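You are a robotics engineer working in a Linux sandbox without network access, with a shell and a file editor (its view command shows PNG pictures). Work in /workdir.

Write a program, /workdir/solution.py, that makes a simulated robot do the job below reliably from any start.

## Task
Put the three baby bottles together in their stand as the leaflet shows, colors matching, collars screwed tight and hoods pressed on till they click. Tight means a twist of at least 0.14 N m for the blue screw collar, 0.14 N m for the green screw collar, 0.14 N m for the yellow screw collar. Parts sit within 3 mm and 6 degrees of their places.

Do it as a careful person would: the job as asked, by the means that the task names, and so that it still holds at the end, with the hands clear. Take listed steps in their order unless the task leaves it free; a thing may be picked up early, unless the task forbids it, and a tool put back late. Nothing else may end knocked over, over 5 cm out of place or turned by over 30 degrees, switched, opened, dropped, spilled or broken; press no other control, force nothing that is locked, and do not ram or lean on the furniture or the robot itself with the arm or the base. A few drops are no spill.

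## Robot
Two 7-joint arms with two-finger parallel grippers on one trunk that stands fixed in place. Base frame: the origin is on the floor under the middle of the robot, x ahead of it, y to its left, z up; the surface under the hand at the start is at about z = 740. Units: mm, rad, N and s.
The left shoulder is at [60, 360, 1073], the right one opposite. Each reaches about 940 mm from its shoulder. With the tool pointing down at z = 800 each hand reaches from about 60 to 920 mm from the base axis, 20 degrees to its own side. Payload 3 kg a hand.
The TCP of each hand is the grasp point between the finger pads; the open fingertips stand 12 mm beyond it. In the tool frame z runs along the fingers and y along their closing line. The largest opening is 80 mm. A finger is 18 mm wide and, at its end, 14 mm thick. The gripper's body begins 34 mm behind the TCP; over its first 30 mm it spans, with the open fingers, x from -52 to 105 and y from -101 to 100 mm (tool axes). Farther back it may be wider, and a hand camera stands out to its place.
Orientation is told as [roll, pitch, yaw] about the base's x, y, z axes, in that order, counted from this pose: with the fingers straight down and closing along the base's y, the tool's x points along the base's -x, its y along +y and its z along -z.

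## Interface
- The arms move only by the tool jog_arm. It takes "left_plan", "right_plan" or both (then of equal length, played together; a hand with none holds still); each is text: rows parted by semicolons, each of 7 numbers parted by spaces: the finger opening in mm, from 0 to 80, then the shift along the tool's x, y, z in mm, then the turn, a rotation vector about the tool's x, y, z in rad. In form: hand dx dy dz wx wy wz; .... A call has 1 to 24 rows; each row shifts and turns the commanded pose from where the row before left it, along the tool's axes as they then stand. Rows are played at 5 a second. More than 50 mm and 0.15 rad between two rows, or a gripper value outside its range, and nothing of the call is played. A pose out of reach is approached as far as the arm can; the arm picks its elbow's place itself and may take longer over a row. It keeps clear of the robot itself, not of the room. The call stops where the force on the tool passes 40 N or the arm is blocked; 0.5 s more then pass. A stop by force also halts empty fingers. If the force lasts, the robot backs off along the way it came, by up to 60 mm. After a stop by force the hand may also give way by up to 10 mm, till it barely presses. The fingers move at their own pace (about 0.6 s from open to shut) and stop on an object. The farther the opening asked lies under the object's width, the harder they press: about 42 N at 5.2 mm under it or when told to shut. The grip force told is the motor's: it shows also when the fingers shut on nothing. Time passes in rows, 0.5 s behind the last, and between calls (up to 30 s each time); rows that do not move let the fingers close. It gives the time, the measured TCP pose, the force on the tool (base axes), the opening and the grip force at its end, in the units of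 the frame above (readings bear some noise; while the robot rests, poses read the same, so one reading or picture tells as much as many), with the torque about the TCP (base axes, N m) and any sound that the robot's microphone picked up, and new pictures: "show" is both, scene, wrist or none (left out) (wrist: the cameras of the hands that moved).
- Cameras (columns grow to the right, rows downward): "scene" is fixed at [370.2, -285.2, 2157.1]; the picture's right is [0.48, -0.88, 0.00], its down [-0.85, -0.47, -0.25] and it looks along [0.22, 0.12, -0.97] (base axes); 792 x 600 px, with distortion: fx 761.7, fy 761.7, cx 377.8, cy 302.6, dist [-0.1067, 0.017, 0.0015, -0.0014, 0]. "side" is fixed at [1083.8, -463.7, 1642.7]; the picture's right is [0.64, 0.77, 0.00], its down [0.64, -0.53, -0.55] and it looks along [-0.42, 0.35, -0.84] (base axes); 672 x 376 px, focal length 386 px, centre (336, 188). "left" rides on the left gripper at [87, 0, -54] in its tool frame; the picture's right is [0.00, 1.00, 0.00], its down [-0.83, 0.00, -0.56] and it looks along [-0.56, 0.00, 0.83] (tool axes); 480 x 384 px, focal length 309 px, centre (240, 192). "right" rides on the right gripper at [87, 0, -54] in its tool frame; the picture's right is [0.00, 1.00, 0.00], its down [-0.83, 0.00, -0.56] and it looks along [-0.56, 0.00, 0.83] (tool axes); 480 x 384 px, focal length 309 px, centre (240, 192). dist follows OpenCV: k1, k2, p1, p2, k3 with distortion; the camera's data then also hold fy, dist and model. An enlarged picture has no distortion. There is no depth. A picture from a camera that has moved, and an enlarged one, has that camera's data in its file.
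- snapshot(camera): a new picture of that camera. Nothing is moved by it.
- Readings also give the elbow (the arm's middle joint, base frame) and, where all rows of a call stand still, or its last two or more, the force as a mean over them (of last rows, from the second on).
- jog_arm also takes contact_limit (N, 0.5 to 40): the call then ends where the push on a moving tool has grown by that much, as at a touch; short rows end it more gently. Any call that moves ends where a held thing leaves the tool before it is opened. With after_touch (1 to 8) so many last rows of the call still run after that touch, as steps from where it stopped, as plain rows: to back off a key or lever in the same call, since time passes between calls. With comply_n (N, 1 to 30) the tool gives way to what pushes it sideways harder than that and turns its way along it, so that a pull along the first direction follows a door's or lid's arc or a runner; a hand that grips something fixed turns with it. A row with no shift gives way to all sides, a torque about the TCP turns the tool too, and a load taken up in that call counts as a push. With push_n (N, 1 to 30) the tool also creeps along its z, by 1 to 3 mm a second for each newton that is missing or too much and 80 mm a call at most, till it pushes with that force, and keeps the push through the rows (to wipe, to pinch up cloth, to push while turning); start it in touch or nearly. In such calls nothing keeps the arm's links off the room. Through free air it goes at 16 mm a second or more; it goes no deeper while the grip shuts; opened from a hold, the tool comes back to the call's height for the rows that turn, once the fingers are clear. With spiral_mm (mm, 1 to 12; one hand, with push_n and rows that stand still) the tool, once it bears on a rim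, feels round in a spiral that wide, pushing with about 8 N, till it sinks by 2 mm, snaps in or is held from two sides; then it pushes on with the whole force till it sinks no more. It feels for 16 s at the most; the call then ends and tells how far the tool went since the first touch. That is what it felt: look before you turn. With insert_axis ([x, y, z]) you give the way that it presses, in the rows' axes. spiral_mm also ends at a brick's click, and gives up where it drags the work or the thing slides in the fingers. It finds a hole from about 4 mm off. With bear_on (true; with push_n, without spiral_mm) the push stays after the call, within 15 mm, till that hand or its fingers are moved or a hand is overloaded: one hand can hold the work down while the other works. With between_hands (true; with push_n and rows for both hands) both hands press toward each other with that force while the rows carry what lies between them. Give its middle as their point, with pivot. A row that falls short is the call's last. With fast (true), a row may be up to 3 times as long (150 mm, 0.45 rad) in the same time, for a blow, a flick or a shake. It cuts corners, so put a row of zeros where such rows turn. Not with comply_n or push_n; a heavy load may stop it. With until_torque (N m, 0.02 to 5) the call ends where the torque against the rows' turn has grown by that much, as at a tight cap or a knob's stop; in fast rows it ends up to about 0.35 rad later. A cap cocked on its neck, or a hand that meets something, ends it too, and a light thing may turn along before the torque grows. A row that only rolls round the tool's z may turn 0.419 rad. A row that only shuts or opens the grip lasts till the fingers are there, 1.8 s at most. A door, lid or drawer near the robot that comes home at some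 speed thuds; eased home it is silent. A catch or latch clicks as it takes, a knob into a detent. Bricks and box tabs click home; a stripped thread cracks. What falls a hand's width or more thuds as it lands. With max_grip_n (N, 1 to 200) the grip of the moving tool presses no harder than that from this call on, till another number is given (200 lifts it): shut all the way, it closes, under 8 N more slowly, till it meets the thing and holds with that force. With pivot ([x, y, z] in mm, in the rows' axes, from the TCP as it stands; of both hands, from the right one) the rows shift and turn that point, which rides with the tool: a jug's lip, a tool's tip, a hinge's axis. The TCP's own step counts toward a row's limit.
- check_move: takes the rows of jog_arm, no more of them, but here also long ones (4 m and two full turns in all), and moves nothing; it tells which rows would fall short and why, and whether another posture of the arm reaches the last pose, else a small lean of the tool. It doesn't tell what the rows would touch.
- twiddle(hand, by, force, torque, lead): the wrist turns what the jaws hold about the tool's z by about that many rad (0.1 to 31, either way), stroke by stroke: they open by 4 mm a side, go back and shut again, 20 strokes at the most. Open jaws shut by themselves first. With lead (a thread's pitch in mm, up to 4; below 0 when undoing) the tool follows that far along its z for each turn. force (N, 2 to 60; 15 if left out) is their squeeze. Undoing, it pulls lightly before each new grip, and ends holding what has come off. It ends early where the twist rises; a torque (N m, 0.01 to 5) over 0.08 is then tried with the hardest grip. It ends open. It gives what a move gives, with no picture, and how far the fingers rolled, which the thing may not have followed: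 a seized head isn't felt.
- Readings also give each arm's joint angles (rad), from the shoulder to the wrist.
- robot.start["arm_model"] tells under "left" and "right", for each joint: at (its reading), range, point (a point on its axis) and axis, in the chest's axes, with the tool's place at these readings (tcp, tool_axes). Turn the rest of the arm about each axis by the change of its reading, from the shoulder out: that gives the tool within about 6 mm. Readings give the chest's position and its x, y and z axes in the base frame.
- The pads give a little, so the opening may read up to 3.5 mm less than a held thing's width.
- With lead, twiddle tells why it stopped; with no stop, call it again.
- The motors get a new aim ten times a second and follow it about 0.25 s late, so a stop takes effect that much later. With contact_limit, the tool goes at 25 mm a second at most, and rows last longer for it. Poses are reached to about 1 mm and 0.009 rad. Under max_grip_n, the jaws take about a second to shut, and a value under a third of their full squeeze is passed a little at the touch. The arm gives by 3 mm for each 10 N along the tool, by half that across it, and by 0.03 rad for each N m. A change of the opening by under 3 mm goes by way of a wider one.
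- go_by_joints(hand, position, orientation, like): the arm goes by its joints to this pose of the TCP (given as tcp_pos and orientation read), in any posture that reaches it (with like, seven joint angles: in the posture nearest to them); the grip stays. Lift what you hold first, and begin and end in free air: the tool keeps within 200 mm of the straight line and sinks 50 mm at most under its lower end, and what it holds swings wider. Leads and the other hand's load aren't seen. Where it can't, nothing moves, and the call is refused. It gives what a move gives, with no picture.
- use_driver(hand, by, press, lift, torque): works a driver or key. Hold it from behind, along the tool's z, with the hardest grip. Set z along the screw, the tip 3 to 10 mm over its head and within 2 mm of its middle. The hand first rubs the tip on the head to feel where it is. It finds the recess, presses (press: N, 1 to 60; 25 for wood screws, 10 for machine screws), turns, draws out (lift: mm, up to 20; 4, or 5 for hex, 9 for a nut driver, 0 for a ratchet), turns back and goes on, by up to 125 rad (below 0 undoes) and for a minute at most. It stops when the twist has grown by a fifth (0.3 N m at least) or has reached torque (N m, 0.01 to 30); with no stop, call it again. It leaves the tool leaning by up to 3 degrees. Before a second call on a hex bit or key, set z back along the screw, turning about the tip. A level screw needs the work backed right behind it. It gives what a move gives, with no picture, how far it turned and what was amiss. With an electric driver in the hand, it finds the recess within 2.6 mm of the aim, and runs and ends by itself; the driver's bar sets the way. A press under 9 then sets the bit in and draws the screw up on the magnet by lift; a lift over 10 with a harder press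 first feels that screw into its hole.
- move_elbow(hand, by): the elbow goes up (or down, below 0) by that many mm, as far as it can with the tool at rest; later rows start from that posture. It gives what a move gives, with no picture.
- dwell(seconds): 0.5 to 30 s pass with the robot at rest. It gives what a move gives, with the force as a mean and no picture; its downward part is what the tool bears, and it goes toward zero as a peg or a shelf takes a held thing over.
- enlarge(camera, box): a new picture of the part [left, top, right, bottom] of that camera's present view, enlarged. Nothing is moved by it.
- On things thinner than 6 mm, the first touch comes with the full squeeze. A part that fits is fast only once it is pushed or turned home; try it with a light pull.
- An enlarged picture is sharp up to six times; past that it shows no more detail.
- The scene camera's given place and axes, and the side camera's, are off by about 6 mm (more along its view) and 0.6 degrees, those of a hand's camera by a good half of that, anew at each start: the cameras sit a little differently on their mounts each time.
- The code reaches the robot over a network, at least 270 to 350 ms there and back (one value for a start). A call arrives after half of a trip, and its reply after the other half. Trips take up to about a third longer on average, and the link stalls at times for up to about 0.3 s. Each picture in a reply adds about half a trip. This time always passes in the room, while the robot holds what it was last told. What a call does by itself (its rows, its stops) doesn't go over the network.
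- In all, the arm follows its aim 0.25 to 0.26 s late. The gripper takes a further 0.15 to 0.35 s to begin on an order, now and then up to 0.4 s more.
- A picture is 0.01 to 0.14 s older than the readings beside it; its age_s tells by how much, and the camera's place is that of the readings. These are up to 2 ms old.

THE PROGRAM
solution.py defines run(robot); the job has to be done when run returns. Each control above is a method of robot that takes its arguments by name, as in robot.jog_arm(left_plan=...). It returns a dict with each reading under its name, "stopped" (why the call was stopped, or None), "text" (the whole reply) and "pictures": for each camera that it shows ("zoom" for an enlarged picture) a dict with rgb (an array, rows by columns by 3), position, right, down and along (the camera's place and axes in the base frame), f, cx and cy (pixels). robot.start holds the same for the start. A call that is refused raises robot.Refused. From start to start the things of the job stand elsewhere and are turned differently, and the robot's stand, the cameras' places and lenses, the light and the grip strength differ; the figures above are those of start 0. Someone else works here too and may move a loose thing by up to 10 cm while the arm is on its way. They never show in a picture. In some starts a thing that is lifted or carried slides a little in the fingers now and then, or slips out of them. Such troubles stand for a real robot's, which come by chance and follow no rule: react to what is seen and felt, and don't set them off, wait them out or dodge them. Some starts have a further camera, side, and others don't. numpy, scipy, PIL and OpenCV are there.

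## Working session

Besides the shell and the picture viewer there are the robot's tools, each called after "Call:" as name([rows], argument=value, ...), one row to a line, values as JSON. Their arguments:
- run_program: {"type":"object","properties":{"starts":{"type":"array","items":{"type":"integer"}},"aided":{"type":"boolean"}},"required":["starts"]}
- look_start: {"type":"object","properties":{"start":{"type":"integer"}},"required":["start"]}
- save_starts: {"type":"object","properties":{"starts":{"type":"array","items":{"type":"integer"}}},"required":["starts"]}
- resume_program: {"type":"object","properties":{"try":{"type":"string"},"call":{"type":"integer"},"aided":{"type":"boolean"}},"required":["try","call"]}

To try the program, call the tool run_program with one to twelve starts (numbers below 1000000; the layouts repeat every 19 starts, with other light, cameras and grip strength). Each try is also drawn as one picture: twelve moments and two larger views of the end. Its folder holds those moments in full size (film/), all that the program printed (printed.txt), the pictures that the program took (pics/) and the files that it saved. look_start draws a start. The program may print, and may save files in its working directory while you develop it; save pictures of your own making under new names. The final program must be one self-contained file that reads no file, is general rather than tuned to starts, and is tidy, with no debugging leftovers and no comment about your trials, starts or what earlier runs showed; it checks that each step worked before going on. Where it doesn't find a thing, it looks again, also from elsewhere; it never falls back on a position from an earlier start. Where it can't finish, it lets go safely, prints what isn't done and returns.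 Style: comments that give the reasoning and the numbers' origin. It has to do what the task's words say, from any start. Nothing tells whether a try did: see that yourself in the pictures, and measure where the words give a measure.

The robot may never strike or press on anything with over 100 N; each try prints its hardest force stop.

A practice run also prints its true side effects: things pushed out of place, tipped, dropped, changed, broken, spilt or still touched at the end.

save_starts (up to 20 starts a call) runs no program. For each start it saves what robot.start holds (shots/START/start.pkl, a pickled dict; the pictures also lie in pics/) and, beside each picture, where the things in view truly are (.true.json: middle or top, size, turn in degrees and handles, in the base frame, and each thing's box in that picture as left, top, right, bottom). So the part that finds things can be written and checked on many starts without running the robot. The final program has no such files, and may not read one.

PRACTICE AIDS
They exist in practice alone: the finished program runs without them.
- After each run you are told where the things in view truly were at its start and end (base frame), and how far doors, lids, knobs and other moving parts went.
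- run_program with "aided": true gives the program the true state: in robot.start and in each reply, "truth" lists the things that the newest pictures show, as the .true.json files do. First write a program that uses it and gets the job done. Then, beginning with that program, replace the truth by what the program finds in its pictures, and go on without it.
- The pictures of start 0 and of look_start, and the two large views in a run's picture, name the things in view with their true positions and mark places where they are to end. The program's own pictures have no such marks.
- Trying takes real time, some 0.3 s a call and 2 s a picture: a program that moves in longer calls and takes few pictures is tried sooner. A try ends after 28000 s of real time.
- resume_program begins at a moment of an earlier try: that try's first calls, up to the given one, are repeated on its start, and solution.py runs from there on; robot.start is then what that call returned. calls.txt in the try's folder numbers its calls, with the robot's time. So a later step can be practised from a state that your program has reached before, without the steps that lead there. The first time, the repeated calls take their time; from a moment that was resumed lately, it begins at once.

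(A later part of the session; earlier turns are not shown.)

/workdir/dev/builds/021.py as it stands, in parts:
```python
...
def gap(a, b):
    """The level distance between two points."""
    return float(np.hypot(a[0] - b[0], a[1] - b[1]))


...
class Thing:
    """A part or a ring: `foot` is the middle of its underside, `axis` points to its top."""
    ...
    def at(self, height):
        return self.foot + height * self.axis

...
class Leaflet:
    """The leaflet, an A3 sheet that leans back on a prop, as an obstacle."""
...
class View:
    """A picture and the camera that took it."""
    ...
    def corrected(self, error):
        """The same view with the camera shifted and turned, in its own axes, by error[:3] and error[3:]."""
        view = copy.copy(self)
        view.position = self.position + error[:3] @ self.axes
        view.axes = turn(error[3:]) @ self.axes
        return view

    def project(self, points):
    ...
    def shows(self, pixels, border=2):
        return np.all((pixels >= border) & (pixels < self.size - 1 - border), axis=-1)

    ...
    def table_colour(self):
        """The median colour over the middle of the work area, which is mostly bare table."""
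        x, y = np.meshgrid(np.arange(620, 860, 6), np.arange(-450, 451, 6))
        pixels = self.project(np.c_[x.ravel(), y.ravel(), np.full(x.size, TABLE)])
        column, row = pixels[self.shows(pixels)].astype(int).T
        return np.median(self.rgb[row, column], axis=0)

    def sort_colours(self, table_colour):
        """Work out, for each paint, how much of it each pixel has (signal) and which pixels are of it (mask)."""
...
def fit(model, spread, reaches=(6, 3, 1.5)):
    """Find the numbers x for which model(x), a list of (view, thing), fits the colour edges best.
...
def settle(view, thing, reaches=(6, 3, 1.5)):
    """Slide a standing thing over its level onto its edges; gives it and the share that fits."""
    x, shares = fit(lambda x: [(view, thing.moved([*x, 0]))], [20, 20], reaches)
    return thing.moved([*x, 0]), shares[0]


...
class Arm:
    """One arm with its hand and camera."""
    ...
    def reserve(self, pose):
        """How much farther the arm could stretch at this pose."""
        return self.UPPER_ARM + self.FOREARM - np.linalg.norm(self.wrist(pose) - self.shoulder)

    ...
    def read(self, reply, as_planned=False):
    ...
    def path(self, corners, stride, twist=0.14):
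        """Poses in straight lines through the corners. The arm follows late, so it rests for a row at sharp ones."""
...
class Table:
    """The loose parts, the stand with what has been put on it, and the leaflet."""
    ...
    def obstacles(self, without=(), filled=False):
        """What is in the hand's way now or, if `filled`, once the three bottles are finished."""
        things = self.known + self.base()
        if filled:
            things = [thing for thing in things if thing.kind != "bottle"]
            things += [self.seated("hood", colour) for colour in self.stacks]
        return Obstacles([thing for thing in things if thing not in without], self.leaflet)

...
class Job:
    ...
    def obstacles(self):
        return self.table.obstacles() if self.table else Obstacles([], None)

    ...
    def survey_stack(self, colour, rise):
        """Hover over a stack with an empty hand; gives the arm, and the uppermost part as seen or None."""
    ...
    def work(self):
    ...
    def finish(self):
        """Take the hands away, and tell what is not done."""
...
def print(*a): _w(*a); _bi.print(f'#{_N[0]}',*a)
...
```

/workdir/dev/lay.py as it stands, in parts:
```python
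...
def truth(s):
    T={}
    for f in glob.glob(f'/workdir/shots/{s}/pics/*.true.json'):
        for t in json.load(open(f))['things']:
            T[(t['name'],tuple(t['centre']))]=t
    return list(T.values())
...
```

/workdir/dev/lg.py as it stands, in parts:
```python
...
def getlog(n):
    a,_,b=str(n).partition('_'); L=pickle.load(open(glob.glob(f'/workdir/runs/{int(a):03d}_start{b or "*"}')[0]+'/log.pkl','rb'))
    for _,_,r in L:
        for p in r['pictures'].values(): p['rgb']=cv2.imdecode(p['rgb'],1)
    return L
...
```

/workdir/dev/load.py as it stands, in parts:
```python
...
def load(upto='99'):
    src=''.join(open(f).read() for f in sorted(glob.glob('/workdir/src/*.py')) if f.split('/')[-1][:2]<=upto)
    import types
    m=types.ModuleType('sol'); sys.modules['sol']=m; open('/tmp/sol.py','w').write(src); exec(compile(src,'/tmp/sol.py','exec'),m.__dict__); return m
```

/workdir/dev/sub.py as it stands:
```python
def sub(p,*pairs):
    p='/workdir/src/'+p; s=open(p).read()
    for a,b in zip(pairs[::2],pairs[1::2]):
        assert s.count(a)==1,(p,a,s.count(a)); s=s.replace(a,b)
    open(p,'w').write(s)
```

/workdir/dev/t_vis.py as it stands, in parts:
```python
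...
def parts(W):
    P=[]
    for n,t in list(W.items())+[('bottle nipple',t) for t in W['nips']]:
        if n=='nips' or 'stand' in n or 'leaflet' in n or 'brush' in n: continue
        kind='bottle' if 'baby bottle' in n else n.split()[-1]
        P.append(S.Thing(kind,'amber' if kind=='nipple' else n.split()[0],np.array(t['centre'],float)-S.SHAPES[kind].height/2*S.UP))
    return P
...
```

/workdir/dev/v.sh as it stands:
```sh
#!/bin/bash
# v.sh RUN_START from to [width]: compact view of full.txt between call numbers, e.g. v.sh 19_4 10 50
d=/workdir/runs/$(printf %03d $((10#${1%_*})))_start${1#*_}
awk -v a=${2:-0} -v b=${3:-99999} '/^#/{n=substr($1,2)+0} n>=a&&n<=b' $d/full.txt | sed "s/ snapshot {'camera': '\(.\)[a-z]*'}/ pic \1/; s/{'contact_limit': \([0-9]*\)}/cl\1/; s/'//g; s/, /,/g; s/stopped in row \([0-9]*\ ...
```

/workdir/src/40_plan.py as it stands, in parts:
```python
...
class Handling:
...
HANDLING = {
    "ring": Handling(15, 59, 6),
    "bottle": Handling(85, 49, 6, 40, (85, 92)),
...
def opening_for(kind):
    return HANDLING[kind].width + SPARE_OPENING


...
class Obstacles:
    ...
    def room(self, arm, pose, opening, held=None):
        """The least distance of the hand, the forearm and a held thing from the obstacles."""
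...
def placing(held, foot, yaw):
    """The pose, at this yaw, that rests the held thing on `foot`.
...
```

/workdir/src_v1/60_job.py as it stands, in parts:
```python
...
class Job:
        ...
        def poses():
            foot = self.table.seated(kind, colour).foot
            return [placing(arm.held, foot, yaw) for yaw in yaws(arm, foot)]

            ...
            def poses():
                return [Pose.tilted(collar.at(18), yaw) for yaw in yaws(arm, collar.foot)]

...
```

```bash
cd /workdir; cat dev/t_vis.py dev/cap.py dev/load.py; grep -h "camera \[" runs/021*/full.txt; for s in 0 1 2 6; do echo == $s; grep -h "inspect\|short\|spiral " runs/021_start$s/full.txt | grep -v "^#" | awk '{printf "%s; ", $0}' | sed 's/  */ /g; s/inspect //g' | cut -c1-3000; echo; done
```

```text
# offline: follow_stand / inspect on logged pictures, with the true places
from lg import *; import re
S=load()
def cam_err(run):
    return None
def world(L,upto):
    W={}
    for n,(name,kw,r) in enumerate(L[:upto+1]):
        T=r.get('truth') or []
        nips=[t for t in T if 'nipple' in t['name']]
        for t in T:
            if 'nipple' not in t['name']: W[t['name']]=t
        old=W.setdefault('nips',[])
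        if len(nips)==3: W['nips']=nips
        else:
            for t in nips:
                if len(old)<3 and all(np.linalg.norm(np.subtract(t['centre'],o['centre']))>5 for o in old): old.append(t); continue
                d=[np.linalg.norm(np.subtract(t['centre'],o['centre'])) if not any(o is x for x in nips) else 1e9 for o in old]; old[int(np.argmin(d))]=t
    return W
def parts(W):
    P=[]
    for n,t in list(W.items())+[('bottle nipple',t) for t in W['nips']]:
        if n=='nips' or 'stand' in n or 'leaflet' in n or 'brush' in n: continue
        kind='bottle' if 'baby bottle' in n else n.split()[-1]
        P.append(S.Thing(kind,'amber' if kind=='nipple' else n.split()[0],np.array(t['centre'],float)-S.SHAPES[kind].height/2*S.UP))
    return P
if __name__=='__main__':
  for run in sys.argv[1:]:
    L=getlog(run); last=L[0][2]; tc={}; V={'left':[],'right':[]}; err={}
    pics=[n for n,(name,kw,r) in enumerate(L) if name=='snapshot' and kw['camera'] in V]
    def view(n):
        c=L[n][1]['camera']; v=S.View(L[n][2]['pictures'][c]); tc.setdefault(c,v.table_colour()); v.sort_colours(tc[c]); return c,v
    k=next(i for i,n in enumerate(pics) if any('max_grip_n' in L[m][1] for m in range(n)))-1
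    for n in pics[:k]: c,v=view(n); V[c].append(v)
    things,missing=S.take_stock(V['left']+V['right'],None)
    for c in V: err[c]=S.camera_error(V[c],things)
    rings0=[t for t in things if t.kind=='ring']; st0=world(L,pics[k])['baby bottle stand']
    for n in pics[k:]:
        c,v=view(n); v=v.corrected(err[c]); W=world(L,n); st=W['baby bottle stand']
        r=next(L[m][2] for m in range(n,0,-1) if 'left_tcp_pos' in L[m][2]); tcp=np.array(r[c+'_tcp_pos'])
        P=parts(W); T=S.Table(rings0+P,None)
        T.move_stand(np.subtract(st['centre'],st0['centre']),S.wrap(2*np.radians(st['yaw']-st0['yaw']))/2)
        ring=min(T.rings,key=lambda g:S.gap(g.foot,tcp))
        if S.gap(ring.foot,tcp)>12: continue
        for col,stack in T.stacks.items():
            for kind in S.ORDER:
                for p in T.loose:
                    if p.kind==kind and S.gap(p.foot,stack[0].foot)<6 and -8<p.foot[2]-740-S.HANDLING[kind].seat<3: stack.append(p); T.loose.remove(p); break
        held=[p for p in T.loose if S.gap(p.foot,tcp)<15]
        v.known=T.known; out=[]
        S.note=lambda *a: out.append(' '.join(map(str,a)))
        ok=T.follow_stand(v,ring.colour); stack=T.stacks[ring.colour]
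        seen=len(stack)>1 and T.inspect(v,ring.colour,1 if held else -1)
        print(run,n,ring.colour,len(stack),'held' if held else '',ok,bool(seen),re.sub(' +',' ',' | '.join(out)).replace('np.float64','').replace("'",''))
# replay logged runs with the code they ran, capturing the arguments of locate / check_grip
from lg import *
import types, os, builtins
def replay(run, hook):
    a,_,b=run.partition('_'); d=f'/workdir/runs/{int(a):03d}_start{b}'
    src=open(f'/workdir/dev/builds/{int(a):03d}.py').read()
    os.chdir('/tmp'); m=types.ModuleType('sol'); sys.modules['sol']=m; exec(compile(src,'sol','exec'),m.__dict__)
    m.note=lambda *a:None; m.print=lambda *a:None
    L=getlog(run); R=Replay(L); hook(m,R,L)
    try: m._run(R)
    except Replay.End as e: print('ended at',e,'of',len(L))
if __name__=='__main__':
    import t_vis
    for run in sys.argv[1:]:
        out=[]
        def hook(m,R,L):
            loc=m.locate
            def locate(views,part,near,leaflet):
                W=t_vis.world(L,R.n); name=[n for n in W if part.kind in n.split()[-1] and part.colour in n]
                tr=W[name[0]] if name else min(W['nips'],key=lambda t:m.gap(t['centre'],near))
                res=loc(views,part,near,leaflet)
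                out.append(dict(views=[dict(rgb=np.uint8(v.rgb),position=v.position,right=v.axes[0],down=v.axes[1],along=v.axes[2],f=v.focal[0],cx=v.centre[0],cy=v.centre[1],known=[(t.kind,t.colour,t.foot.copy(),t.axis.copy()) for t in v.known],tc=np.median((cv2.GaussianBlur(v.rgb,(0,0),.7).mean(2)/np.maximum(v.grey,1e-3))),tcol=TC[0]) for v in views],kind=part.kind,colour=part.colour,near=near,leaflet=leaflet and (leaflet.middle,leaflet.facing),truth=tr,n=R.n,run=run))
                return res
            m.locate=locate
            look=m.Arm.look
            def lk(a): v=look(a); TC[0]=a.table_colour; return v
            m.Arm.look=lk
        TC=[None]
        replay(run,hook); pickle.dump(out,open(f'/workdir/dev/loc_{run}.pkl','wb')); print(run,len(out))
import glob,pickle,json,sys,time
def load(upto='99'):
    src=''.join(open(f).read() for f in sorted(glob.glob('/workdir/src/*.py')) if f.split('/')[-1][:2]<=upto)
    import types
    m=types.ModuleType('sol'); sys.modules['sol']=m; open('/tmp/sol.py','w').write(src); exec(compile(src,'/tmp/sol.py','exec'),m.__dict__); return m
      camera [-0.115, -2.98, 1.746, 0.0, -0.002, -0.002]
      camera [4.189, 3.373, -0.315, -0.003, 0.002, 0.001]
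      camera [-1.046, 2.901, -5.411, -0.003, -0.003, 0.002]
      camera [1.383, 2.21, -3.057, 0.001, -0.001, -0.0]
      camera [0.266, -3.388, 1.282, -0.001, -0.002, 0.002]
      camera [-1.442, 1.577, -2.079, 0.001, -0.001, 0.0]
      camera [-0.272, -0.8, 1.465, -0.001, -0.003, 0.001]
      camera [-2.51, 0.25, -3.906, -0.0, -0.001, -0.0]
== 0
 short -0.3 [ 1.1 -0.5 0. ]; blue bottle [ 0.6 -0.06 0. 0. 0. 0. 0. ] [0.76] 0.6; blue bottle [ 0.05 -0.02 0. 0. 0. 0. 0. ] [0.75] 0.7; blue bottle [-0.01 -0.05 0. 0. 0. 0. 0. ] [0.76] 0.7; blue bottle [0.04 0.03 0. 0. 0. 0. 0. ] [0.75] 0.7; blue bottle [0.02 0.02 0. 0. 0. 0. 0. ] [0.75] 0.7; blue bottle [-0.02 -0.04 0. 0. 0. 0. 0. ] [0.77] 0.7; blue bottle [-0. 0.01 0. 0. 0. 0. 0. ] [0.74] 0.7; blue bottle [0.01 0. 0. 0. 0. 0. 0. ] [0.76] 0.7; blue bottle [0.01 0.04 0. 0. 0. 0. 0. ] [0.73] 0.7; blue bottle [0.02 0.04 0. 0. 0. 0. 0. ] [0.76] 0.7; blue bottle [-0.01 -0.07 0. 0. 0. 0. 0. ] [0.79] 0.7; blue bottle [-0.03 -0.03 0. 0. 0. 0. 0. ] [0.77] 0.7; blue bottle [0.04 0.02 0. 0. 0. 0. 0. ] [0.77] 0.7; blue bottle [-0.04 -0.04 0. 0. 0. 0. 0. ] [0.77] 0.7; blue bottle [-0.01 0.03 0. 0. 0. 0. 0. ] [0.75] 0.7; blue bottle [0.02 0.03 0. 0. 0. 0. 0. ] [0.77] 0.7; blue bottle [ 0. -0.01 0. 0. 0. 0. 0. ] [0.75] 0.7; blue bottle [-0.04 -0.05 0. 0. 0. 0. 0. ] [0.75] 0.7; short -0.3 [ 0.4 -0.2 0.3]; nipple [-0.19 -0.31 -0.32 -0.19 -0.55 0.01 0. ] [0.71 1. ] 0.6; blue bottle [0.18 0.25 0. 0. 0. 0. 0. ] [0.74] 0.7; short 0.0 [-0.8 0.2 1.5]; blue collar [-0.02 0.22 -0.25 0.12 0.19 -0.01 -0.02] [0.71 1. ] 0.6; blue collar [ 0.04 0.02 -0.3 0.06 0.29 -0.01 -0.02] [0.76 1. ] 0.7; blue collar [ 0.98 -0.7 -0.36 0.11 -1.83 -0.01 -0.01] [0.78 1. ] 1.8; blue collar [ 0.04 -0.44 -0.35 0.11 -1.9 -0.01 -0.02] [0.77 1. ] 2.0; blue collar [ 0.03 -0.1 -0.39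 0.11 -1.81 -0.01 -0.02] [0.77 1. ] 2.1; blue collar [-0.63 0.91 -0.42 0.15 -0.18 -0.01 -0.02] [0.78 1. ] 1.1; blue collar [-0.12 0.02 -0.24 0.09 -0.41 0. -0.02] [0.79 1. ] 1.0; blue collar [-0. 0.01 -0.26 0.11 -0.25 -0.01 -0.02] [0.78 1. ] 1.0; blue collar [ 0. 0. -0.28 0.11 -0.22 -0.01 -0.02] [0.78 1. ] 1.0; blue collar [-0.02 -0.03 -0.3 0.1 -0.15 -0.01 -0.02] [0.75 1. ] 1.0; blue collar [-0.01 -0.01 -0.24 0.08 -0.47 -0.01 -0.02] [0.78 1. ] 1.0; blue collar [-0.03 0.01 -0.23 0.13 -0.28 -0. -0.02] [0.8 1. ] 0.9; blue collar [ 0. 0.12 -0.28 0.1 -0.02 -0. -0.03] [0.76 1. ] 0.9; blue collar [-0.01 -0.08 -0.25 0.11 -0.31 -0.01 -0.02] [0.78 1. ] 0.9; 

== 1
 short 14.3 [-0.3 0.5 -0.7]; spiral -1.4 [-0.2 0.23 5.12]; blue bottle [ 0.24 -0.12 0. 0. 0. 0. 0. ] [0.76] 0.3; short -0.3 [-0.9 1.1 0. ]; green bottle [1.31 0.08 0. 0. 0. 0. 0. ] [0.78] 1.3; short 15.8 [-1. 0.4 -1.1]; spiral -1.5 [-0.44 -0.08 5.05]; yellow bottle [-0.22 0.39 0. 0. 0. 0. 0. ] [0.71] 0.4; blue bottle [ 0.27 -0.02 0. 0. 0. 0. 0. ] [0.77] 0.5; short -0.7 [ 0. -0.3 0.9]; nipple [-0.15 -0.25 -0.32 -0.09 -0.48 -0. 0. ] [0.73 1. ] 0.5; green bottle [-0.04 -0.04 0. 0. 0. 0. 0. ] [0.78] 1.3; short -0.9 [-0.4 -0.4 -0.1]; nipple [ 0.05 -0.19 0.12 -0.17 -0.81 0.01 -0. ] [0.82 1. ] 1.3; yellow bottle [ 0.27 -0.23 0. 0. 0. 0. 0. ] [0.66] 0.2; short 0.4 [-0.7 1.4 -0.3]; nipple [ 0.13 -0.09 0.11 0. -0.71 0. -0. ] [0.49 1. ] 0.2; blue bottle [-0.03 1.3 0. 0. 0. 0. 0. ] [0.77] 1.0; short 8.2 [-0.4 -0.1 -0.9]; spiral -0.4 [-0.21 -0.29 5.41]; blue collar [ 0.09 -0.32 0.03 -0.07 -2.26 -0. 0.01] [0.77 1. ] 0.7; blue collar [ 0.05 -0.21 -0.12 -0.03 -1.26 0.01 0. ] [0.77 1. ] 0.6; blue collar [ 0.16 0.72 -0.16 -0.05 -1.64 0.02 0. ] [0.78 1. ] 1.3; blue collar [ 0.53 0.03 -0.01 -0.15 -2.16 0.01 -0. ] [0.76 1. ] 1.6; blue collar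 [-0.14 -0.11 -0.1 -0.1 -0.62 0.01 -0. ] [0.75 1. ] 1.4; blue collar [-0.16 0.04 -0.09 -0.04 -0.9 0.02 0. ] [0.77 1. ] 1.4; blue collar [ 0.3 0.13 -0.08 -0.03 -0.32 0.02 -0.01] [0.76 1. ] 1.7; green bottle [-0.61 0.62 0. 0. 0. 0. 0. ] [0.79] 0.8; short 4.5 [ 0.39 -0.7 3.01]; spiral -1.7 [-0.57 -0.39 5.72]; green collar [-0.31 0.52 0.01 -0.09 -1.95 -0.01 0. ] [0.8 1. ] 1.1; green collar [ 0.09 0.19 0.04 -0.1 -1.64 -0. -0.01] [0.77 1. ] 1.3; green collar [-0.17 0.06 -0. -0.07 -1.76 0. -0.01] [0.76 1. ] 1.3; green collar [ 0.44 0.06 -0.01 -0.09 -1.82 0.01 -0. ] [0.8 1. ] 1.5; green collar [ 0.11 0.13 -0.05 -0.08 -0.73 0. -0.01] [0.79 1. ] 1.7; green collar [ 0.02 0.01 -0. -0.09 -0.85 0. -0. ] [0.78 1. ] 1.7; green collar [-0.16 -0.73 -0. -0.09 -0.78 0. -0.01] [0.79 1. ] 1.0; yellow bottle [-0.34 0.62 0. 0. 0. 0. 0. ] [0.52] 0.7; short -0.5 [-0.6 0.4 0.4]; yellow collar [-0. 0.02 0.02 -0.06 -1.78 -0.01 0.01] [0.55 1. ] 0.7; yellow collar [ 0.01 -0.01 0.01 -0.07 -1.55 0. 0. ] [0.69 1. ] 0.7; yellow collar [-0.01 0.09 -0.01 -0.09 -1.83 -0. -0.01] [0.7 1. ] 0.8; yellow collar [ 0.83 -0.12 -0.02 -0.03 -1.76 -0. -0.01] [0.74 1. ] 1.0; yellow collar [-0.08 0.14 0.03 -0.07 -0.67 -0. -0.01] [0.71 1. ] 1.0; blue bottle [-0.11 -0.57 0. 0. 0. 0. 0. ] [0.78] 1.2; short 1.3 [-0.6 0.5 -1.6]; blue hood [-0.33 -1.44 -0.11 -0.03 0.89 -0.01 -0.01] [0.79 0.67] 1.1; green bottle [-0.23 0.25 0. 0. 0. 0. 0. ] [0.79] 1.1; short 0.0 [ 0.5 -0.7 -1.2]; green hood [-0.25 -0.04 -0.03 -0.09 -0.26 0.02 -0.02] [0.81 0.67] 0.9; yellow bottle [-0.24 0.13 0. 0. 0. 0. 0. ] [0.57] 1.0; short 1.2 [ 0.1 0.5 -0.7]; yellow hood [-0.12 0.01 -0.03 -0. 0.61 -0. -0.01] [0.56 0.43] 1.0; 

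== 2
 short 15.0 [ 0.2 0.2 -1.3]; spiral 0.1 [0.11 0.23 5.17]; blue bottle [ 1.35 -0.34 0. 0. 0. 0. 0. ] [0.81] 1.4; short -0.7 [0. 0.2 0.2]; green bottle [0.06 0.39 0. 0. 0. 0. 0. ] [0.76] 0.4; short 0.0 [-0.9 0.1 0.2]; yellow bottle [0.03 0.21 0. 0. 0. 0. 0. ] [0.77] 0.2; blue bottle [0.01 0.12 0. 0. 0. 0. 0. ] [0.81] 1.4; short 0.5 [0.1 0.5 0. ]; nipple [-0. 0.1 0. 0.09 0.18 0. 0. ] [0.82 1. ] 1.4; green bottle [0.1 0.01 0. 0. 0. 0. 0. ] [0.79] 0.4; short -0.6 [0.1 0. 0.4]; nipple [-0.2 0.18 -0.24 0.12 -1.23 -0. -0. ] [0.79 0.99] 0.6; yellow bottle [ 0.29 -0.05 0. 0. 0. 0. 0. ] [0.74] 0.4; short -0.1 [0.4 0.7 0.3]; nipple [ 0.23 -0.15 0.06 -0.08 0.1 -0. 0.01] [0.72 1. ] 0.6; blue bottle [-0.33 -0.44 0. 0. 0. 0. 0. ] [0.81] 1.2; short 3.1 [-0.13 0.16 1.97]; blue collar [-0.02 0.07 -0.12 0.09 -1.01 -0. -0.01] [0.81 1. ] 1.1; blue collar [-0.06 -0.06 -0.19 0.15 -0.37 -0.02 -0.01] [0.77 1. ] 1.1; blue collar [-0. -0.25 -0.17 0.13 -1.87 -0.02 -0.02] [0.76 1. ] 1.2; blue collar [ 0.2 -0.07 -0.15 0.14 -1.93 -0.02 -0.01] [0.78 1. ] 1.4; blue collar [ 0.06 -0.21 -0.15 0.21 -1.81 -0.02 -0.02] [0.78 1. ] 1.6; blue collar [-0.07 0.26 -0.13 0.19 -0.14 -0.02 -0.02] [0.78 1. ] 1.4; green bottle [ 0.23 -0.08 0. 0. 0. 0. 0. ] [0.79] 0.5; short 5.8 [-0.01 -0.45 4.68]; spiral -0.0 [-0.83 -0.17 4. ]; green collar [ 0.49 -0.3 -0.05 -0.17 -0.96 0. -0. ] [0.75 1. ] 0.7; green collar [ 0.21 -0.08 -0.17 -0.21 -0.46 0.01 -0.02] [0.77 1. ] 0.9; green collar [ 0.45 1.4 -0.17 -0.24 -1.72 0.01 -0.01] [0.79 1. ] 2.0; green collar [ 0.06 0.03 -0.24 -0.18 -1.79 0.01 -0.02] [0.78 1. ] 2.1; green collar [-0.06 0.08 -0.16 -0.25 -2.11 0.01 -0.02] [0.78 1. ] 2.1; green collar [-0.69 -0.71 -0.11 -0.16 -0.18 0.02 -0.02] [0.78 1. ] 1.1; yellow bottle [-0.03 0.35 0. 0. 0. 0. 0. ] [0.69] 0.6; short 9.8 [0.5 0.3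 0.2]; spiral 4.1 [-0.49 0.37 5.77]; While trying to put down the yellow collar: the right arm fell short of its goal.; While trying to put down the yellow collar: the right arm fell short of its goal.; 

== 6
 short -0.3 [ 0.9 0.7 -0.2]; blue bottle [0.48 0.37 0. 0. 0. 0. 0. ] [0.76] 0.6; short 0.2 [0.6 0.4 0.3]; green bottle [0.34 0.82 0. 0. 0. 0. 0. ] [0.76] 0.9; blue bottle [ 0.01 -0.02 0. 0. 0. 0. 0. ] [0.73] 0.6; green bottle [0.03 0.04 0. 0. 0. 0. 0. ] [0.76] 0.9; blue bottle [ 0.08 -0.07 0. 0. 0. 0. 0. ] [0.73] 0.6; green bottle [ 0.05 -0.05 0. 0. 0. 0. 0. ] [0.73] 0.9; blue bottle [ 0.03 -0.01 0. 0. 0. 0. 0. ] [0.76] 0.7; green bottle [0.02 0.09 0. 0. 0. 0. 0. ] [0.75] 1.0; blue bottle [-0.02 0.03 0. 0. 0. 0. 0. ] [0.76] 0.7; green bottle [0.02 0.05 0. 0. 0. 0. 0. ] [0.7] 1.1; blue bottle [-0.01 0.04 0. 0. 0. 0. 0. ] [0.73] 0.7; green bottle [0.01 0.02 0. 0. 0. 0. 0. ] [0.74] 1.1; blue bottle [-0.01 0.02 0. 0. 0. 0. 0. ] [0.7] 0.7; green bottle [ 0.01 -0.01 0. 0. 0. 0. 0. ] [0.73] 1.1; blue bottle [ 0.02 -0.03 0. 0. 0. 0. 0. ] [0.76] 0.7; green bottle [-0. 0.01 0. 0. 0. 0. 0. ] [0.75] 1.1; blue bottle [-0. -0.02 0. 0. 0. 0. 0. ] [0.72] 0.7; green bottle [0.01 0.03 0. 0. 0. 0. 0. ] [0.73] 1.1; blue bottle [-0.01 0.04 0. 0. 0. 0. 0. ] [0.74] 0.7; short -0.2 [-0.8 -0.1 0.5]; nipple [ 0.03 0.02 0.05 0.05 -0.15 0. 0. ] [0.68 1. ] 0.7; green bottle [ 0. -0. 0. 0. 0. 0. 0.] [0.73] 1.1; short -1.0 [ 0.6 0.1 -1. ]; nipple [-0.09 -0.05 -0.26 -0.07 -1.5 -0. 0.01] [0.67 0.93] 1.0; nipple [ 0. 0.02 0. 0.03 -0.14 0. 0. ] [0.68 1. ] 0.7; nipple [-0.04 -0.08 -0.22 -0.04 -1.3 -0. 0. ] [0.7 0.93] 0.9; nipple [ 0.02 0.02 0.02 0.04 -0.17 0. -0. ] [0.67 1. ] 0.8; nipple [ 0. -0.12 -0.26 -0.1 -1.53 -0. 0.01] [0.68 0.94] 0.8; nipple [ 0.03 -0. -0. 0.07 -0.05 0. -0. ] [0.67 1. ] 0.8; nipple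 [ 0.08 -0.14 -0.22 -0.04 -1.27 -0. 0. ] [0.72 0.93] 0.7; nipple [0.01 0. 0.02 0.07 0.03 0. 0. ] [0.68 1. ] 0.8; nipple [-0.09 0.15 -0.26 -0.11 -1.43 -0. 0.01] [0.71 0.93] 0.8; nipple [ 0.01 -0.01 0.01 0.07 -0.04 0. -0. ] [0.67 1. ] 0.8; nipple [-0.04 0.09 -0.26 -0.05 -1.42 -0. 0. ] [0.68 0.93] 0.9; nipple [ 0.01 -0.03 0.02 0.07 -0.11 0. 0. ] [0.7 0.99] 0.8; nipple [ 0.02 -0.07 -0.24 -0.09 -1.36 -0. 0. ] [0.68 0.93] 0.8; nipple [-0. -0.06 -0. 0.07 -0.04 0. -0. ] [0.67 1. ] 0.7; nipple [-0.03 0.02 -0.25 -0.09 -1.39 -0. 0.01] [0.7 0.93] 0.8; nipple [ 0.02 -0. -0. 0.09 0.01 0. -0. ] [0.66 1. ] 0.8; nipple [ 0.03 -0.03 -0.25 -0.09 -1.31 -0. 0.01] [0.72 0.93] 0.8; green bottle [0.03 0.04 0. 0. 0. 0. 0. ] [0.71] 0.9; short 4.8 [-0.94 -1.53 2.92]; spiral -2.2 [-0.58 -0.75 5.66]; green collar [ 0.56 -0.21 -0.27 -0.1 -0.94 -0.01 -0.01] [0.75 1. ] 1.1; green collar [ 0.13 0.07 -0.37 -0.05 -0.51 0. -0.02] [0.78 1. ] 1.2; green collar [ 0.3 0.11 -0.39 -0.02 -1.8 0.01 -0.03] [0.77 1. ] 1.5; green collar [-0. 0.14 -0.4 -0.09 -1.77 0. -0.03] [0.79 1. ] 1.6; green collar [ 0.08 -0.09 -0.37 -0.1 -2.08 -0. -0.02] [0.78 1. ] 1.6; green collar [-0.01 -0.27 -0.36 -0.04 -0.24 -0. -0.03] [0.76 1. ] 1.5; green bottle [-0.05 -0.04 0. 0. 0. 0. 0. ] [0.78] 1.4; short -0.0 [ 0.1 -0.6 -1.1]; green hood [ 0.16 -0.25 -0.06 -0.01 0.44 0. -0.02] [0.8 0.58] 1.5; 
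```

```bash
cd /workdir/dev; cat > t_cal.py <<'EOF'
# offline: true camera error (from true places) against the estimate
from lg import *; import t_vis, re
S=t_vis.S
for run in sys.argv[1:]:
    L=getlog(run); tc={}; P={'left':[],'right':[]}
    txt=open(glob.glob('/workdir/runs/%03d_start%s'%(int(run.split('_')[0]),run.split('_')[1]))[0]+'/full.txt').read()
    est=[np.array(eval(x)) for x in re.findall(r'camera (\[.*\])',txt)]
    for n,(name,kw,r) in enumerate(L):
        if name!='snapshot' or kw['camera'] not in P or len(P[kw['camera']])>70: continue
        c=kw['camera']; v=S.View(r['pictures'][c]); tc.setdefault(c,v.table_colour()); v.sort_colours(tc[c])
        T=[t for t in r['truth'] if t['tilt']<0.3 and not any(w in t['name'] for w in ('stand','leaflet','brush','hood'))]
        th=t_vis.parts({**{t['name']:t for t in T if 'nipple' not in t['name']},'nips':[t for t in T if 'nipple' in t['name']]})
        v.known=th
        for t in th:
            if t.kind=='nipple' and t.foot[2]>750 and any(o.kind=='collar' and S.gap(o.foot,t.foot)<5 for o in th): continue
            if S.gap(v.position,t.foot)<300 and v.shows(v.project(t.at(t.shape.coloured_middle)),20):
                s,sh=S.settle(v,t,(8,4,2))
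                if sh>0.6: P[c].append((v,t))
    for k,c in enumerate(('right','left')):
        x,sh=S.fit(lambda x:[(v.corrected(x),t) for v,t in P[c]],[3.5]*3+[.006]*3,(8,4,2,1.5))
        print(run,c,len(P[c]),'true',x[:3].round(2),(1000*x[3:]).round(1),'est-true',(est[k][:3]-x[:3]).round(2) if est else '',(1000*(est[k][3:]-x[3:])).round(1) if est else '')
EOF
time python3 t_cal.py 21_0 21_1 21_2 21_6; python3 -c "
from lg import *
L=getlog('21_1'); print(L[100][2].get('truth') or L[101][2].get('truth'))" | cut -c1-900
```

```text
21_0 right 26 true [-0.26 -1.78  2.99] [-2.5 -3.9 -1.1] est-true [ 0.14 -1.2  -1.24] [ 2.5  1.9 -0.9]
21_0 left 70 true [ 5.2   2.93 -0.34] [-5.   1.5  1. ] est-true [-1.01  0.44  0.02] [2.  0.5 0. ]
21_1 right 72 true [-0.31  2.56 -6.44] [-3.7 -1.4  0.6] est-true [-0.74  0.34  1.03] [ 0.7 -1.6  1.4]
21_1 left 31 true [ 1.15  2.8  -3.08] [-3.  -3.5 -6.1] est-true [ 0.23 -0.59  0.03] [4.  2.5 6.1]
21_2 right 74 true [ 0.31 -2.82  1.46] [-5.5 -1.8  2.1] est-true [-0.04 -0.57 -0.17] [ 4.5 -0.2 -0.1]
21_2 left 66 true [-0.77  1.61 -2.47] [-0.4  0.2 -0.6] est-true [-0.68 -0.03  0.39] [ 1.4 -1.2  0.6]
21_6 right 72 true [ 0.12 -2.    0.89] [ 1.2 -2.9 -0.8] est-true [-0.39  1.2   0.58] [-2.2 -0.1  1.8]
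21_6 left 15 true [-3.15 -0.43 -4.99] [ 2.  -2.9  3.6] est-true [0.64 0.68 1.08] [-2.   1.9 -3.6]
[{'name': 'baby bottle stand', 'centre': [696.0, -124.0, 754.0], 'size': [236.0, 84.0, 28.0], 'yaw': -89.0, 'tilt': 0, 'foot_top_z': [740.0, 768.0]}, {'name': 'blue baby bottle', 'centre': [694.0, -48.0, 800.0], 'size': [49.0, 49.0, 108.0], 'yaw': -164.0, 'tilt': 0, 'foot_top_z': [746.0, 854.0]}, {'name': 'bottle nipple', 'centre': [601.0, 41.0, 761.0], 'size': [34.0, 34.0, 42.0], 'yaw': 58.0, 'tilt': 0, 'foot_top_z': [740.0, 782.0]}, {'name': 'green baby bottle', 'centre': [696.0, -125.0, 800.0], 'size': [49.0, 49.0, 108.0], 'yaw': -40.0, 'tilt': 0, 'foot_top_z': [746.0, 854.0]}, {'name': 'bottle nipple', 'centre': [760.0, 57.0, 761.0], 'size': [34.0, 34.0, 42.0], 'yaw': -159.0, 'tilt': 0, 'foot_top_z': [740.0, 782.0]}, {'name': 'yellow baby bottle', 'centre': [696.0, -201.0, 800.0], 'size': [49.0, 49.0, 108.0], 'yaw': 107.0, 'tilt': 0, 'foot_top_z': [746.0, 854.0]}, {'name': 'bottle ni
real	0m35.578s
user	0m34.101s
sys	0m1.208s
```

```bash
cd /workdir; dev/v.sh 21_2 357 378 260; grep -n "held\|grip \[" runs/021_start2/full.txt | tail -20
```

```text
#357 feel/approach r n=4 cl4 p=[748.6,-108.3,918.2] o=[-0.002,0.002,0.688] F=[-0.4,0.3,0.6] Tz=0.06 w=45.9 | yellow collar [749,-108,912] t0
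#358 feel/approach r n=3 cl4 p=[749.1,-109.5,913.0] o=[-0.002,0.002,0.688] F=[1.4,0.6,-0.2] Tz=0.01 w=45.9 | yellow collar [750,-109,907] t0
#359 feel/approach r n=17 cl4 p=[749.8,-110.3,874.8] o=[-0.002,0.002,0.688] F=[0.5,0.3,0.2] Tz=0.02 w=45.6 STOP r15 force | yellow collar [750,-110,863] t0
 short 9.8 [0.5 0.3 0.2]
#360 mount/work r n=3 {push_n: 6,spiral_mm: 3} p=[749.1,-108.7,869.1] o=[-0.019,0.009,0.677] F=[0.1,-2.4,7.2] Tz=-0.04 w=45.7 [the right tool went since the first touch: [-0.3,2.0,-3.7]] | yellow collar [750,-108,858] t1
 spiral 4.1 [-0.49 0.37 5.77]
While trying to put the yellow bottles collar in place: the yellow collar came to rest 4 mm over its place.
#361 move/recover l n=2 p=[420.5,519.9,1032.4] o=[0.002,0.0,0.002] F=[0.7,0.7,-0.5] Tz=-0.01 w=61.3
#362 dwell {seconds: 1}
 CHORE put down the yellow collar
#363 move/go r n=21 p=[805.5,-218.6,862.1] o=[0.012,-0.007,-0.213] F=[-1.1,0.4,3.8] Tz=-0.02 w=45.7 [stops so far: 1,the hardest at 40 N] STOP r20 force on the tool passed its limit at 40 N (the readings are from after the stop)
EVENT [748,-109,800,0] -> yellow bottle [804,-217,795] t3 | yellow bottle [804,-217,795] t3 | nipple [806,-219,864] t3 | yellow collar [806,-218,853] t3
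While trying to put down the yellow collar: the right arm was r20 force on the tool passed its limit at 40 N (the readings are from after the stop)
#364 move/recover l n=2 p=[420.6,520.0,1032.4] o=[0.002,0.0,0.002] F=[-0.9,0.0,-0.6] Tz=0.03 w=61.3 [stops so far: 1,the hardest at 40 N]
#365 dwell {seconds: 1}
 CHORE put down the yellow collar
#366 move/go r n=6 p=[807.8,-218.1,861.4] o=[0.007,-0.019,-0.22] F=[-1.1,0.0,3.9] Tz=0.0 w=45.9 [stops so far: 2,the hardest at 46 N] STOP r3 force on the tool passed its limit at 46 N (the readings are from after the stop) | yellow collar [808,-218,853] t3 | 
While trying to put down the yellow collar: the right arm was r3 force on the tool passed its limit at 46 N (the readings are from after the stop)
#367 move/recover l n=2 p=[420.6,519.9,1032.4] o=[0.002,0.0,0.002] F=[0.9,0.4,0.1] Tz=-0.02 w=61.3 [stops so far: 2,the hardest at 46 N]
#368 dwell {seconds: 1}
 CHORE put down the yellow collar
#369 move/go r n=6 p=[812.0,-218.5,857.2] o=[0.007,-0.024,-0.22] F=[-0.5,0.8,4.7] Tz=-0.02 w=45.9 [stops so far: 3,the hardest at 46 N] STOP r3 force on the tool passed its limit at 40 N (the readings are from after the stop) | nipple [812,-219,864] t4 | yello
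While trying to put down the yellow collar: the right arm was r3 force on the tool passed its limit at 40 N (the readings are from after the stop)
#370 move/recover l n=2 p=[420.6,520.0,1032.4] o=[0.002,0.0,0.002] F=[-0.5,-0.5,0.0] Tz=0.02 w=61.3 [stops so far: 3,the hardest at 46 N]
#371 dwell {seconds: 1}
 CHORE put down the yellow collar
#372 move/go r n=6 p=[811.2,-218.4,851.5] o=[0.01,-0.033,-0.22] F=[-1.5,-0.1,-2.3] Tz=-0.02 w=45.8 [stops so far: 4,the hardest at 46 N] STOP r3 force on the tool passed its limit at 44 N (the readings are from after the stop) | nipple [811,-217,865] t3 | yell
While trying to put down the yellow collar: the right arm was r3 force on the tool passed its limit at 44 N (the readings are from after the stop)
#373 move/recover l n=2 p=[420.7,519.9,1032.3] o=[0.002,0.0,0.002] F=[0.0,-0.2,0.4] Tz=0.01 w=61.3 [stops so far: 4,the hardest at 46 N] | nipple [813,-217,869] t3 | yellow bottle [809,-217,799] t3 | yellow collar [812,-218,857] t3
#374 dwell {seconds: 1}
 CHORE put down the yellow collar
#375 move/go r n=6 p=[807.9,-219.5,849.7] o=[0.012,-0.042,-0.234] F=[3.4,5.0,33.6] Tz=0.05 w=45.7 [stops so far: 4,the hardest at 46 N] | yellow bottle [806,-219,794] t1 | yellow collar [807,-219,852] t1 | nipple [808,-218,863] t2
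While trying to put down the yellow collar: the right arm fell short of its goal.
#376 move/recover l n=2 p=[420.8,519.5,1032.7] o=[0.002,0.0,0.002] F=[-0.3,-0.3,-0.3] Tz=0.0 w=61.3 [stops so far: 4,the hardest at 46 N]
#377 dwell {seconds: 1} | nipple [807,-220,863] t2
 CHORE put down the yellow collar
#378 move/go r n=5 p=[807.9,-221.4,850.4] o=[0.009,-0.033,-0.234] F=[-1.0,-0.4,4.4] Tz=-0.01 w=45.9 [stops so far: 5,the hardest at 46 N] STOP r3 force on the tool passed its limit at 41 N (the readings are from after the stop) | yellow bottle [806,-221,794] t
While trying to put down the yellow collar: the right arm was r3 force on the tool passed its limit at 41 N (the readings are from after the stop)
239:      grip [-0.27] [0.68]
267:      held [-1.5 -0.4 22.7] [0.1 0.4 0. ] 0.74
273:      grip [0.86, -0.33, -0.35, -0.0, -0.09] [0.57]
274:      grip [0.46] [0.6]
296:      held [-1.4 -0.1 23.3] [0.2 0.5 0. ] 0.75
303:      grip [1.19, 0.01, -0.01, 0.0, -0.12] [0.74]
304:      grip [0.01] [0.74]
327:      held [ 0.4 -0.2 15.4] [0.1 0.5 0. ] 0.62
333:      grip [-0.1, 0.28, 0.62, -0.0, -0.01] [0.75]
334:      grip [-0.38] [0.75]
354:      held [-0.4 -0.5 14.2] [-0.1 -0.3  0. ] 0.69
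361:      grip [-0.07, -0.08, 0.56, 0.0, -0.01] [0.95]
362:      grip [-0.36] [0.95]
460:      held [ 0.   0.  14.8] [ 0.2 -0.6  0. ] 0.54
468:      grip [-0.13, -0.05, 0.27, -0.0, -0.0] [0.85]
469:      grip [-0.15] [0.85]
478:#289 t=688.0 mount/work r n=3 {'push_n': 6, 'spiral_mm': 3} p=[754.7, -33.4, 864.9] o=[-0.009, -0.003, 0.777] F=[-0.6, 0.2, 2.0] Tz=0.0 w=47.1 ['the right tool went since the first touch: [-0.7, -0.3, -5.5]'] STOP stopped in row 3 (right hand): it sank and bears again, or is held from two sides; the commanded pose is now the measured one
568:      held [-0.9 -0.1 14.7] [-0.3  0.2  0. ] 0.32
575:      grip [-0.08, -0.07, 0.46, 0.0, -0.01] [0.57]
576:      grip [-0.34] [0.56]
```

```bash
cd /workdir/dev; python3 - <<'EOF'
from sub import sub
sub('40_plan.py','"ring": Handling(15, 59, 6),','"ring": Handling(18, 59, 6),')
EOF
cat > t_plan.py <<'EOF'
# offline: run the planning only, with true places and teleporting parts
import sys; sys.path.insert(0,'/workdir/dev')
from load import *; from lay import truth
import numpy as np
from dataclasses import replace
S=load()
LEAF={0:(936,5,2),1:(928,-168,0),2:(980,-100,12),3:(842,-84,5),4:(900,-108,-8.5),5:(896,-124,1),6:(978,-131,9),7:(970,-103,-14),8:(1000,61,3),9:(909,11,11),10:(896,74,14),11:(953,-50,3),12:(900,-133,13),13:(889,76,-16),14:(940,-31,0),15:(918,-49,13.5),16:(894,-40,15),17:(855,-64,-2),18:(949,106,11)}
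def things(s):
    T=[]
    for t in truth(s):
        n=t['name']; p=np.array([*t['centre'][:2],740.])
        if 'stand' in n:
            a=np.radians(t['yaw'])
            for i,c in enumerate(S.COLOURS): T.append(S.Thing('ring',c,p+[(i-1)*76*np.cos(a),(i-1)*76*np.sin(a),6]))
        elif 'leaflet' not in n and 'brush' not in n:
            kind='bottle' if 'baby bottle' in n else n.split()[-1]
            T.append(S.Thing(kind,'amber' if kind=='nipple' else n.split()[0],p))
    return T
class Fake:
    def __init__(s,st): s.start=st
EV=[]
def play(a,poses,opening=None,**o):
    if opening is not None: a.opening=opening
    if o.get('push_n'): a.heard='snap'
    for p in poses:
        if a.reserve(p)<0: EV.append(f'OUTOFREACH {p.position.round()} {a.reserve(p):.0f}'); break
    a.pose=a.aim=poses[-1]
    if 'until_torque' in o: return 'torque'
S.Arm.play=play; S.Arm.raise_elbow=lambda a:None; S.Arm.look=lambda a:None
S.Table.notice=lambda s,v:list(s.loose); S.Table.follow_stand=lambda s,v,c=None:True
S.Table.inspect=lambda s,v,c,level=-1:s.stacks[c][level]
S.settle=lambda v,p:(p,1); S.note=lambda *a:None
S.print=lambda *a: EV.append(' '.join(a)) if not a[0].startswith('All') else None
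class J(S.Job):
    def look(s,arm): return None
    def check_grip(s,*a): return True
    def close_on(s,arm,pose,part,*a,**k):
        arm.pose=arm.aim=pose; arm.opening=0; arm.width=47; t=np.linalg.norm(pose.lean); room=s.table.obstacles([part]+[x for st in s.table.stacks.values() if part in st for x in st]).room(arm,pose,S.opening_for(part.kind))
        if t>.01 or room<9 or part.kind=='ring': EV.append(f'{part.colour[0]}{part.kind[0].upper()}{arm.side[0]} t{t:.2f} room{room:.0f}')
    def lower(s,arm,foot,yaw,entry,beyond):
        arm.pose=arm.aim=S.placing(arm.held,foot,yaw)
        if foot[2]==740: EV.append(f'{arm.held.colour[0]}{arm.held.kind[0].upper()}->{int(foot[0])},{int(foot[1])}')
        return 0
    def screw(s,c): s.survey_stack(c,31); s.fast.add(s.table.stacks[c][-1])
    def recover(s): s.unchecked=set(S.COLOURS)
mv=S.Table.move_stand
def move_stand(t,shift,angle): EV.append(f'STAND {np.round(shift[:2])} {angle:.2f}'); mv(t,shift,angle)
S.Table.move_stand=move_stand
def job(s,T=None,leaf=None):
    j=J(Fake(pickle.load(open(f'/workdir/shots/{s}/start.pkl','rb')))); EV.clear()
    for a in j.arms: a.camera_error=np.ones(6)
    x,y,a=leaf or LEAF[s]; j.table=S.Table(T or things(s),S.Leaflet(np.array([x,y,740.]),np.radians(a)))
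    return j
if __name__=='__main__':
  for s in map(int,sys.argv[1:]) if sys.argv[1:] else range(19):
    j=job(s); t0=time.time()
    j.work(); j.finish()
    print(s,f'{time.time()-t0:.0f}s','; '.join(dict.fromkeys(EV)))
EOF
python3 t_plan.py
```

```text
0 12s aNr t0.30 room13; aN->676,-126; gRl t0.30 room5; STAND [-42.   0.] -0.08; gB->634,-168; bCr t0.15 room17; bC->648,-140; gHr t0.15 room46; gH->648,-140; yH->662,126
1 13s aNr t0.15 room16; aN->746,70; aN->690,84; gC->676,112
2 13s aNr t0.48 room11; aN->746,168; aN->662,126; bC->634,0; yHl t0.15 room18; yH->662,126
3 14s gCl t0.30 room23; gC->816,210; yH->620,182
4 16s aNl t0.40 room15; aN->634,-14; gC->648,140; bH->592,210
5 17s gRr t0.15 room6; STAND [-21.  -9.] 0.00; bB->662,140; aN->620,182; gC->662,126; bH->718,56; yH->620,182
6 19s aN->676,-294; gRr t0.00 room6; STAND [-48. -18.] 0.40; bBl t0.15 room46; bB->704,84; bCr t0.70 room16; bC->830,-462; yH->662,126
7 17s bBl t0.40 room46; bB->704,56; gC->732,28; bH->690,98; yH->690,98
8 29s gB->746,-308; gRr t0.15 room6; STAND [-33. -18.] 0.08; bB->662,28; aNr t0.48 room13; aN->690,-126; aN->718,56; gCl t0.30 room20; gC->732,28; yC->676,112; bHl t0.40 room46; bH->676,112; yH->662,126
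9 28s gRl t0.00 room6; STAND [-15.   9.] -0.08; gB->606,-196; yB->718,-56; aN->648,-140; aN->606,-196; bCr t0.40 room46; bC->648,-140; gH->564,-224
10 21s gB->606,-196; bCr t0.15 room25; bC->704,-56; yC->704,-70; gH->606,-196
11 23s aNr t0.70 room11; aN->634,-154; gCr t0.30 room15; gC->802,-168; bC->634,-154
12 19s bB->732,42; bH->620,168; yH->690,98
13 19s aN->606,182
14 22s yCr t0.30 room15; yC->816,-224; yBr t0.40 room17; yB->676,126; gC->662,126; yH->662,126
15 15s yC->662,126; yH->620,182
16 16s yH->620,182
17 15s gBr t0.15 room34; gB->788,-70
18 20s aNr t0.70 room14; aN->648,154; bC->620,-112; yCr t0.15 room46; yC->830,-336; bHl t0.30 room13; bH->830,378; yHl t0.15 room39; yH->634,154
```

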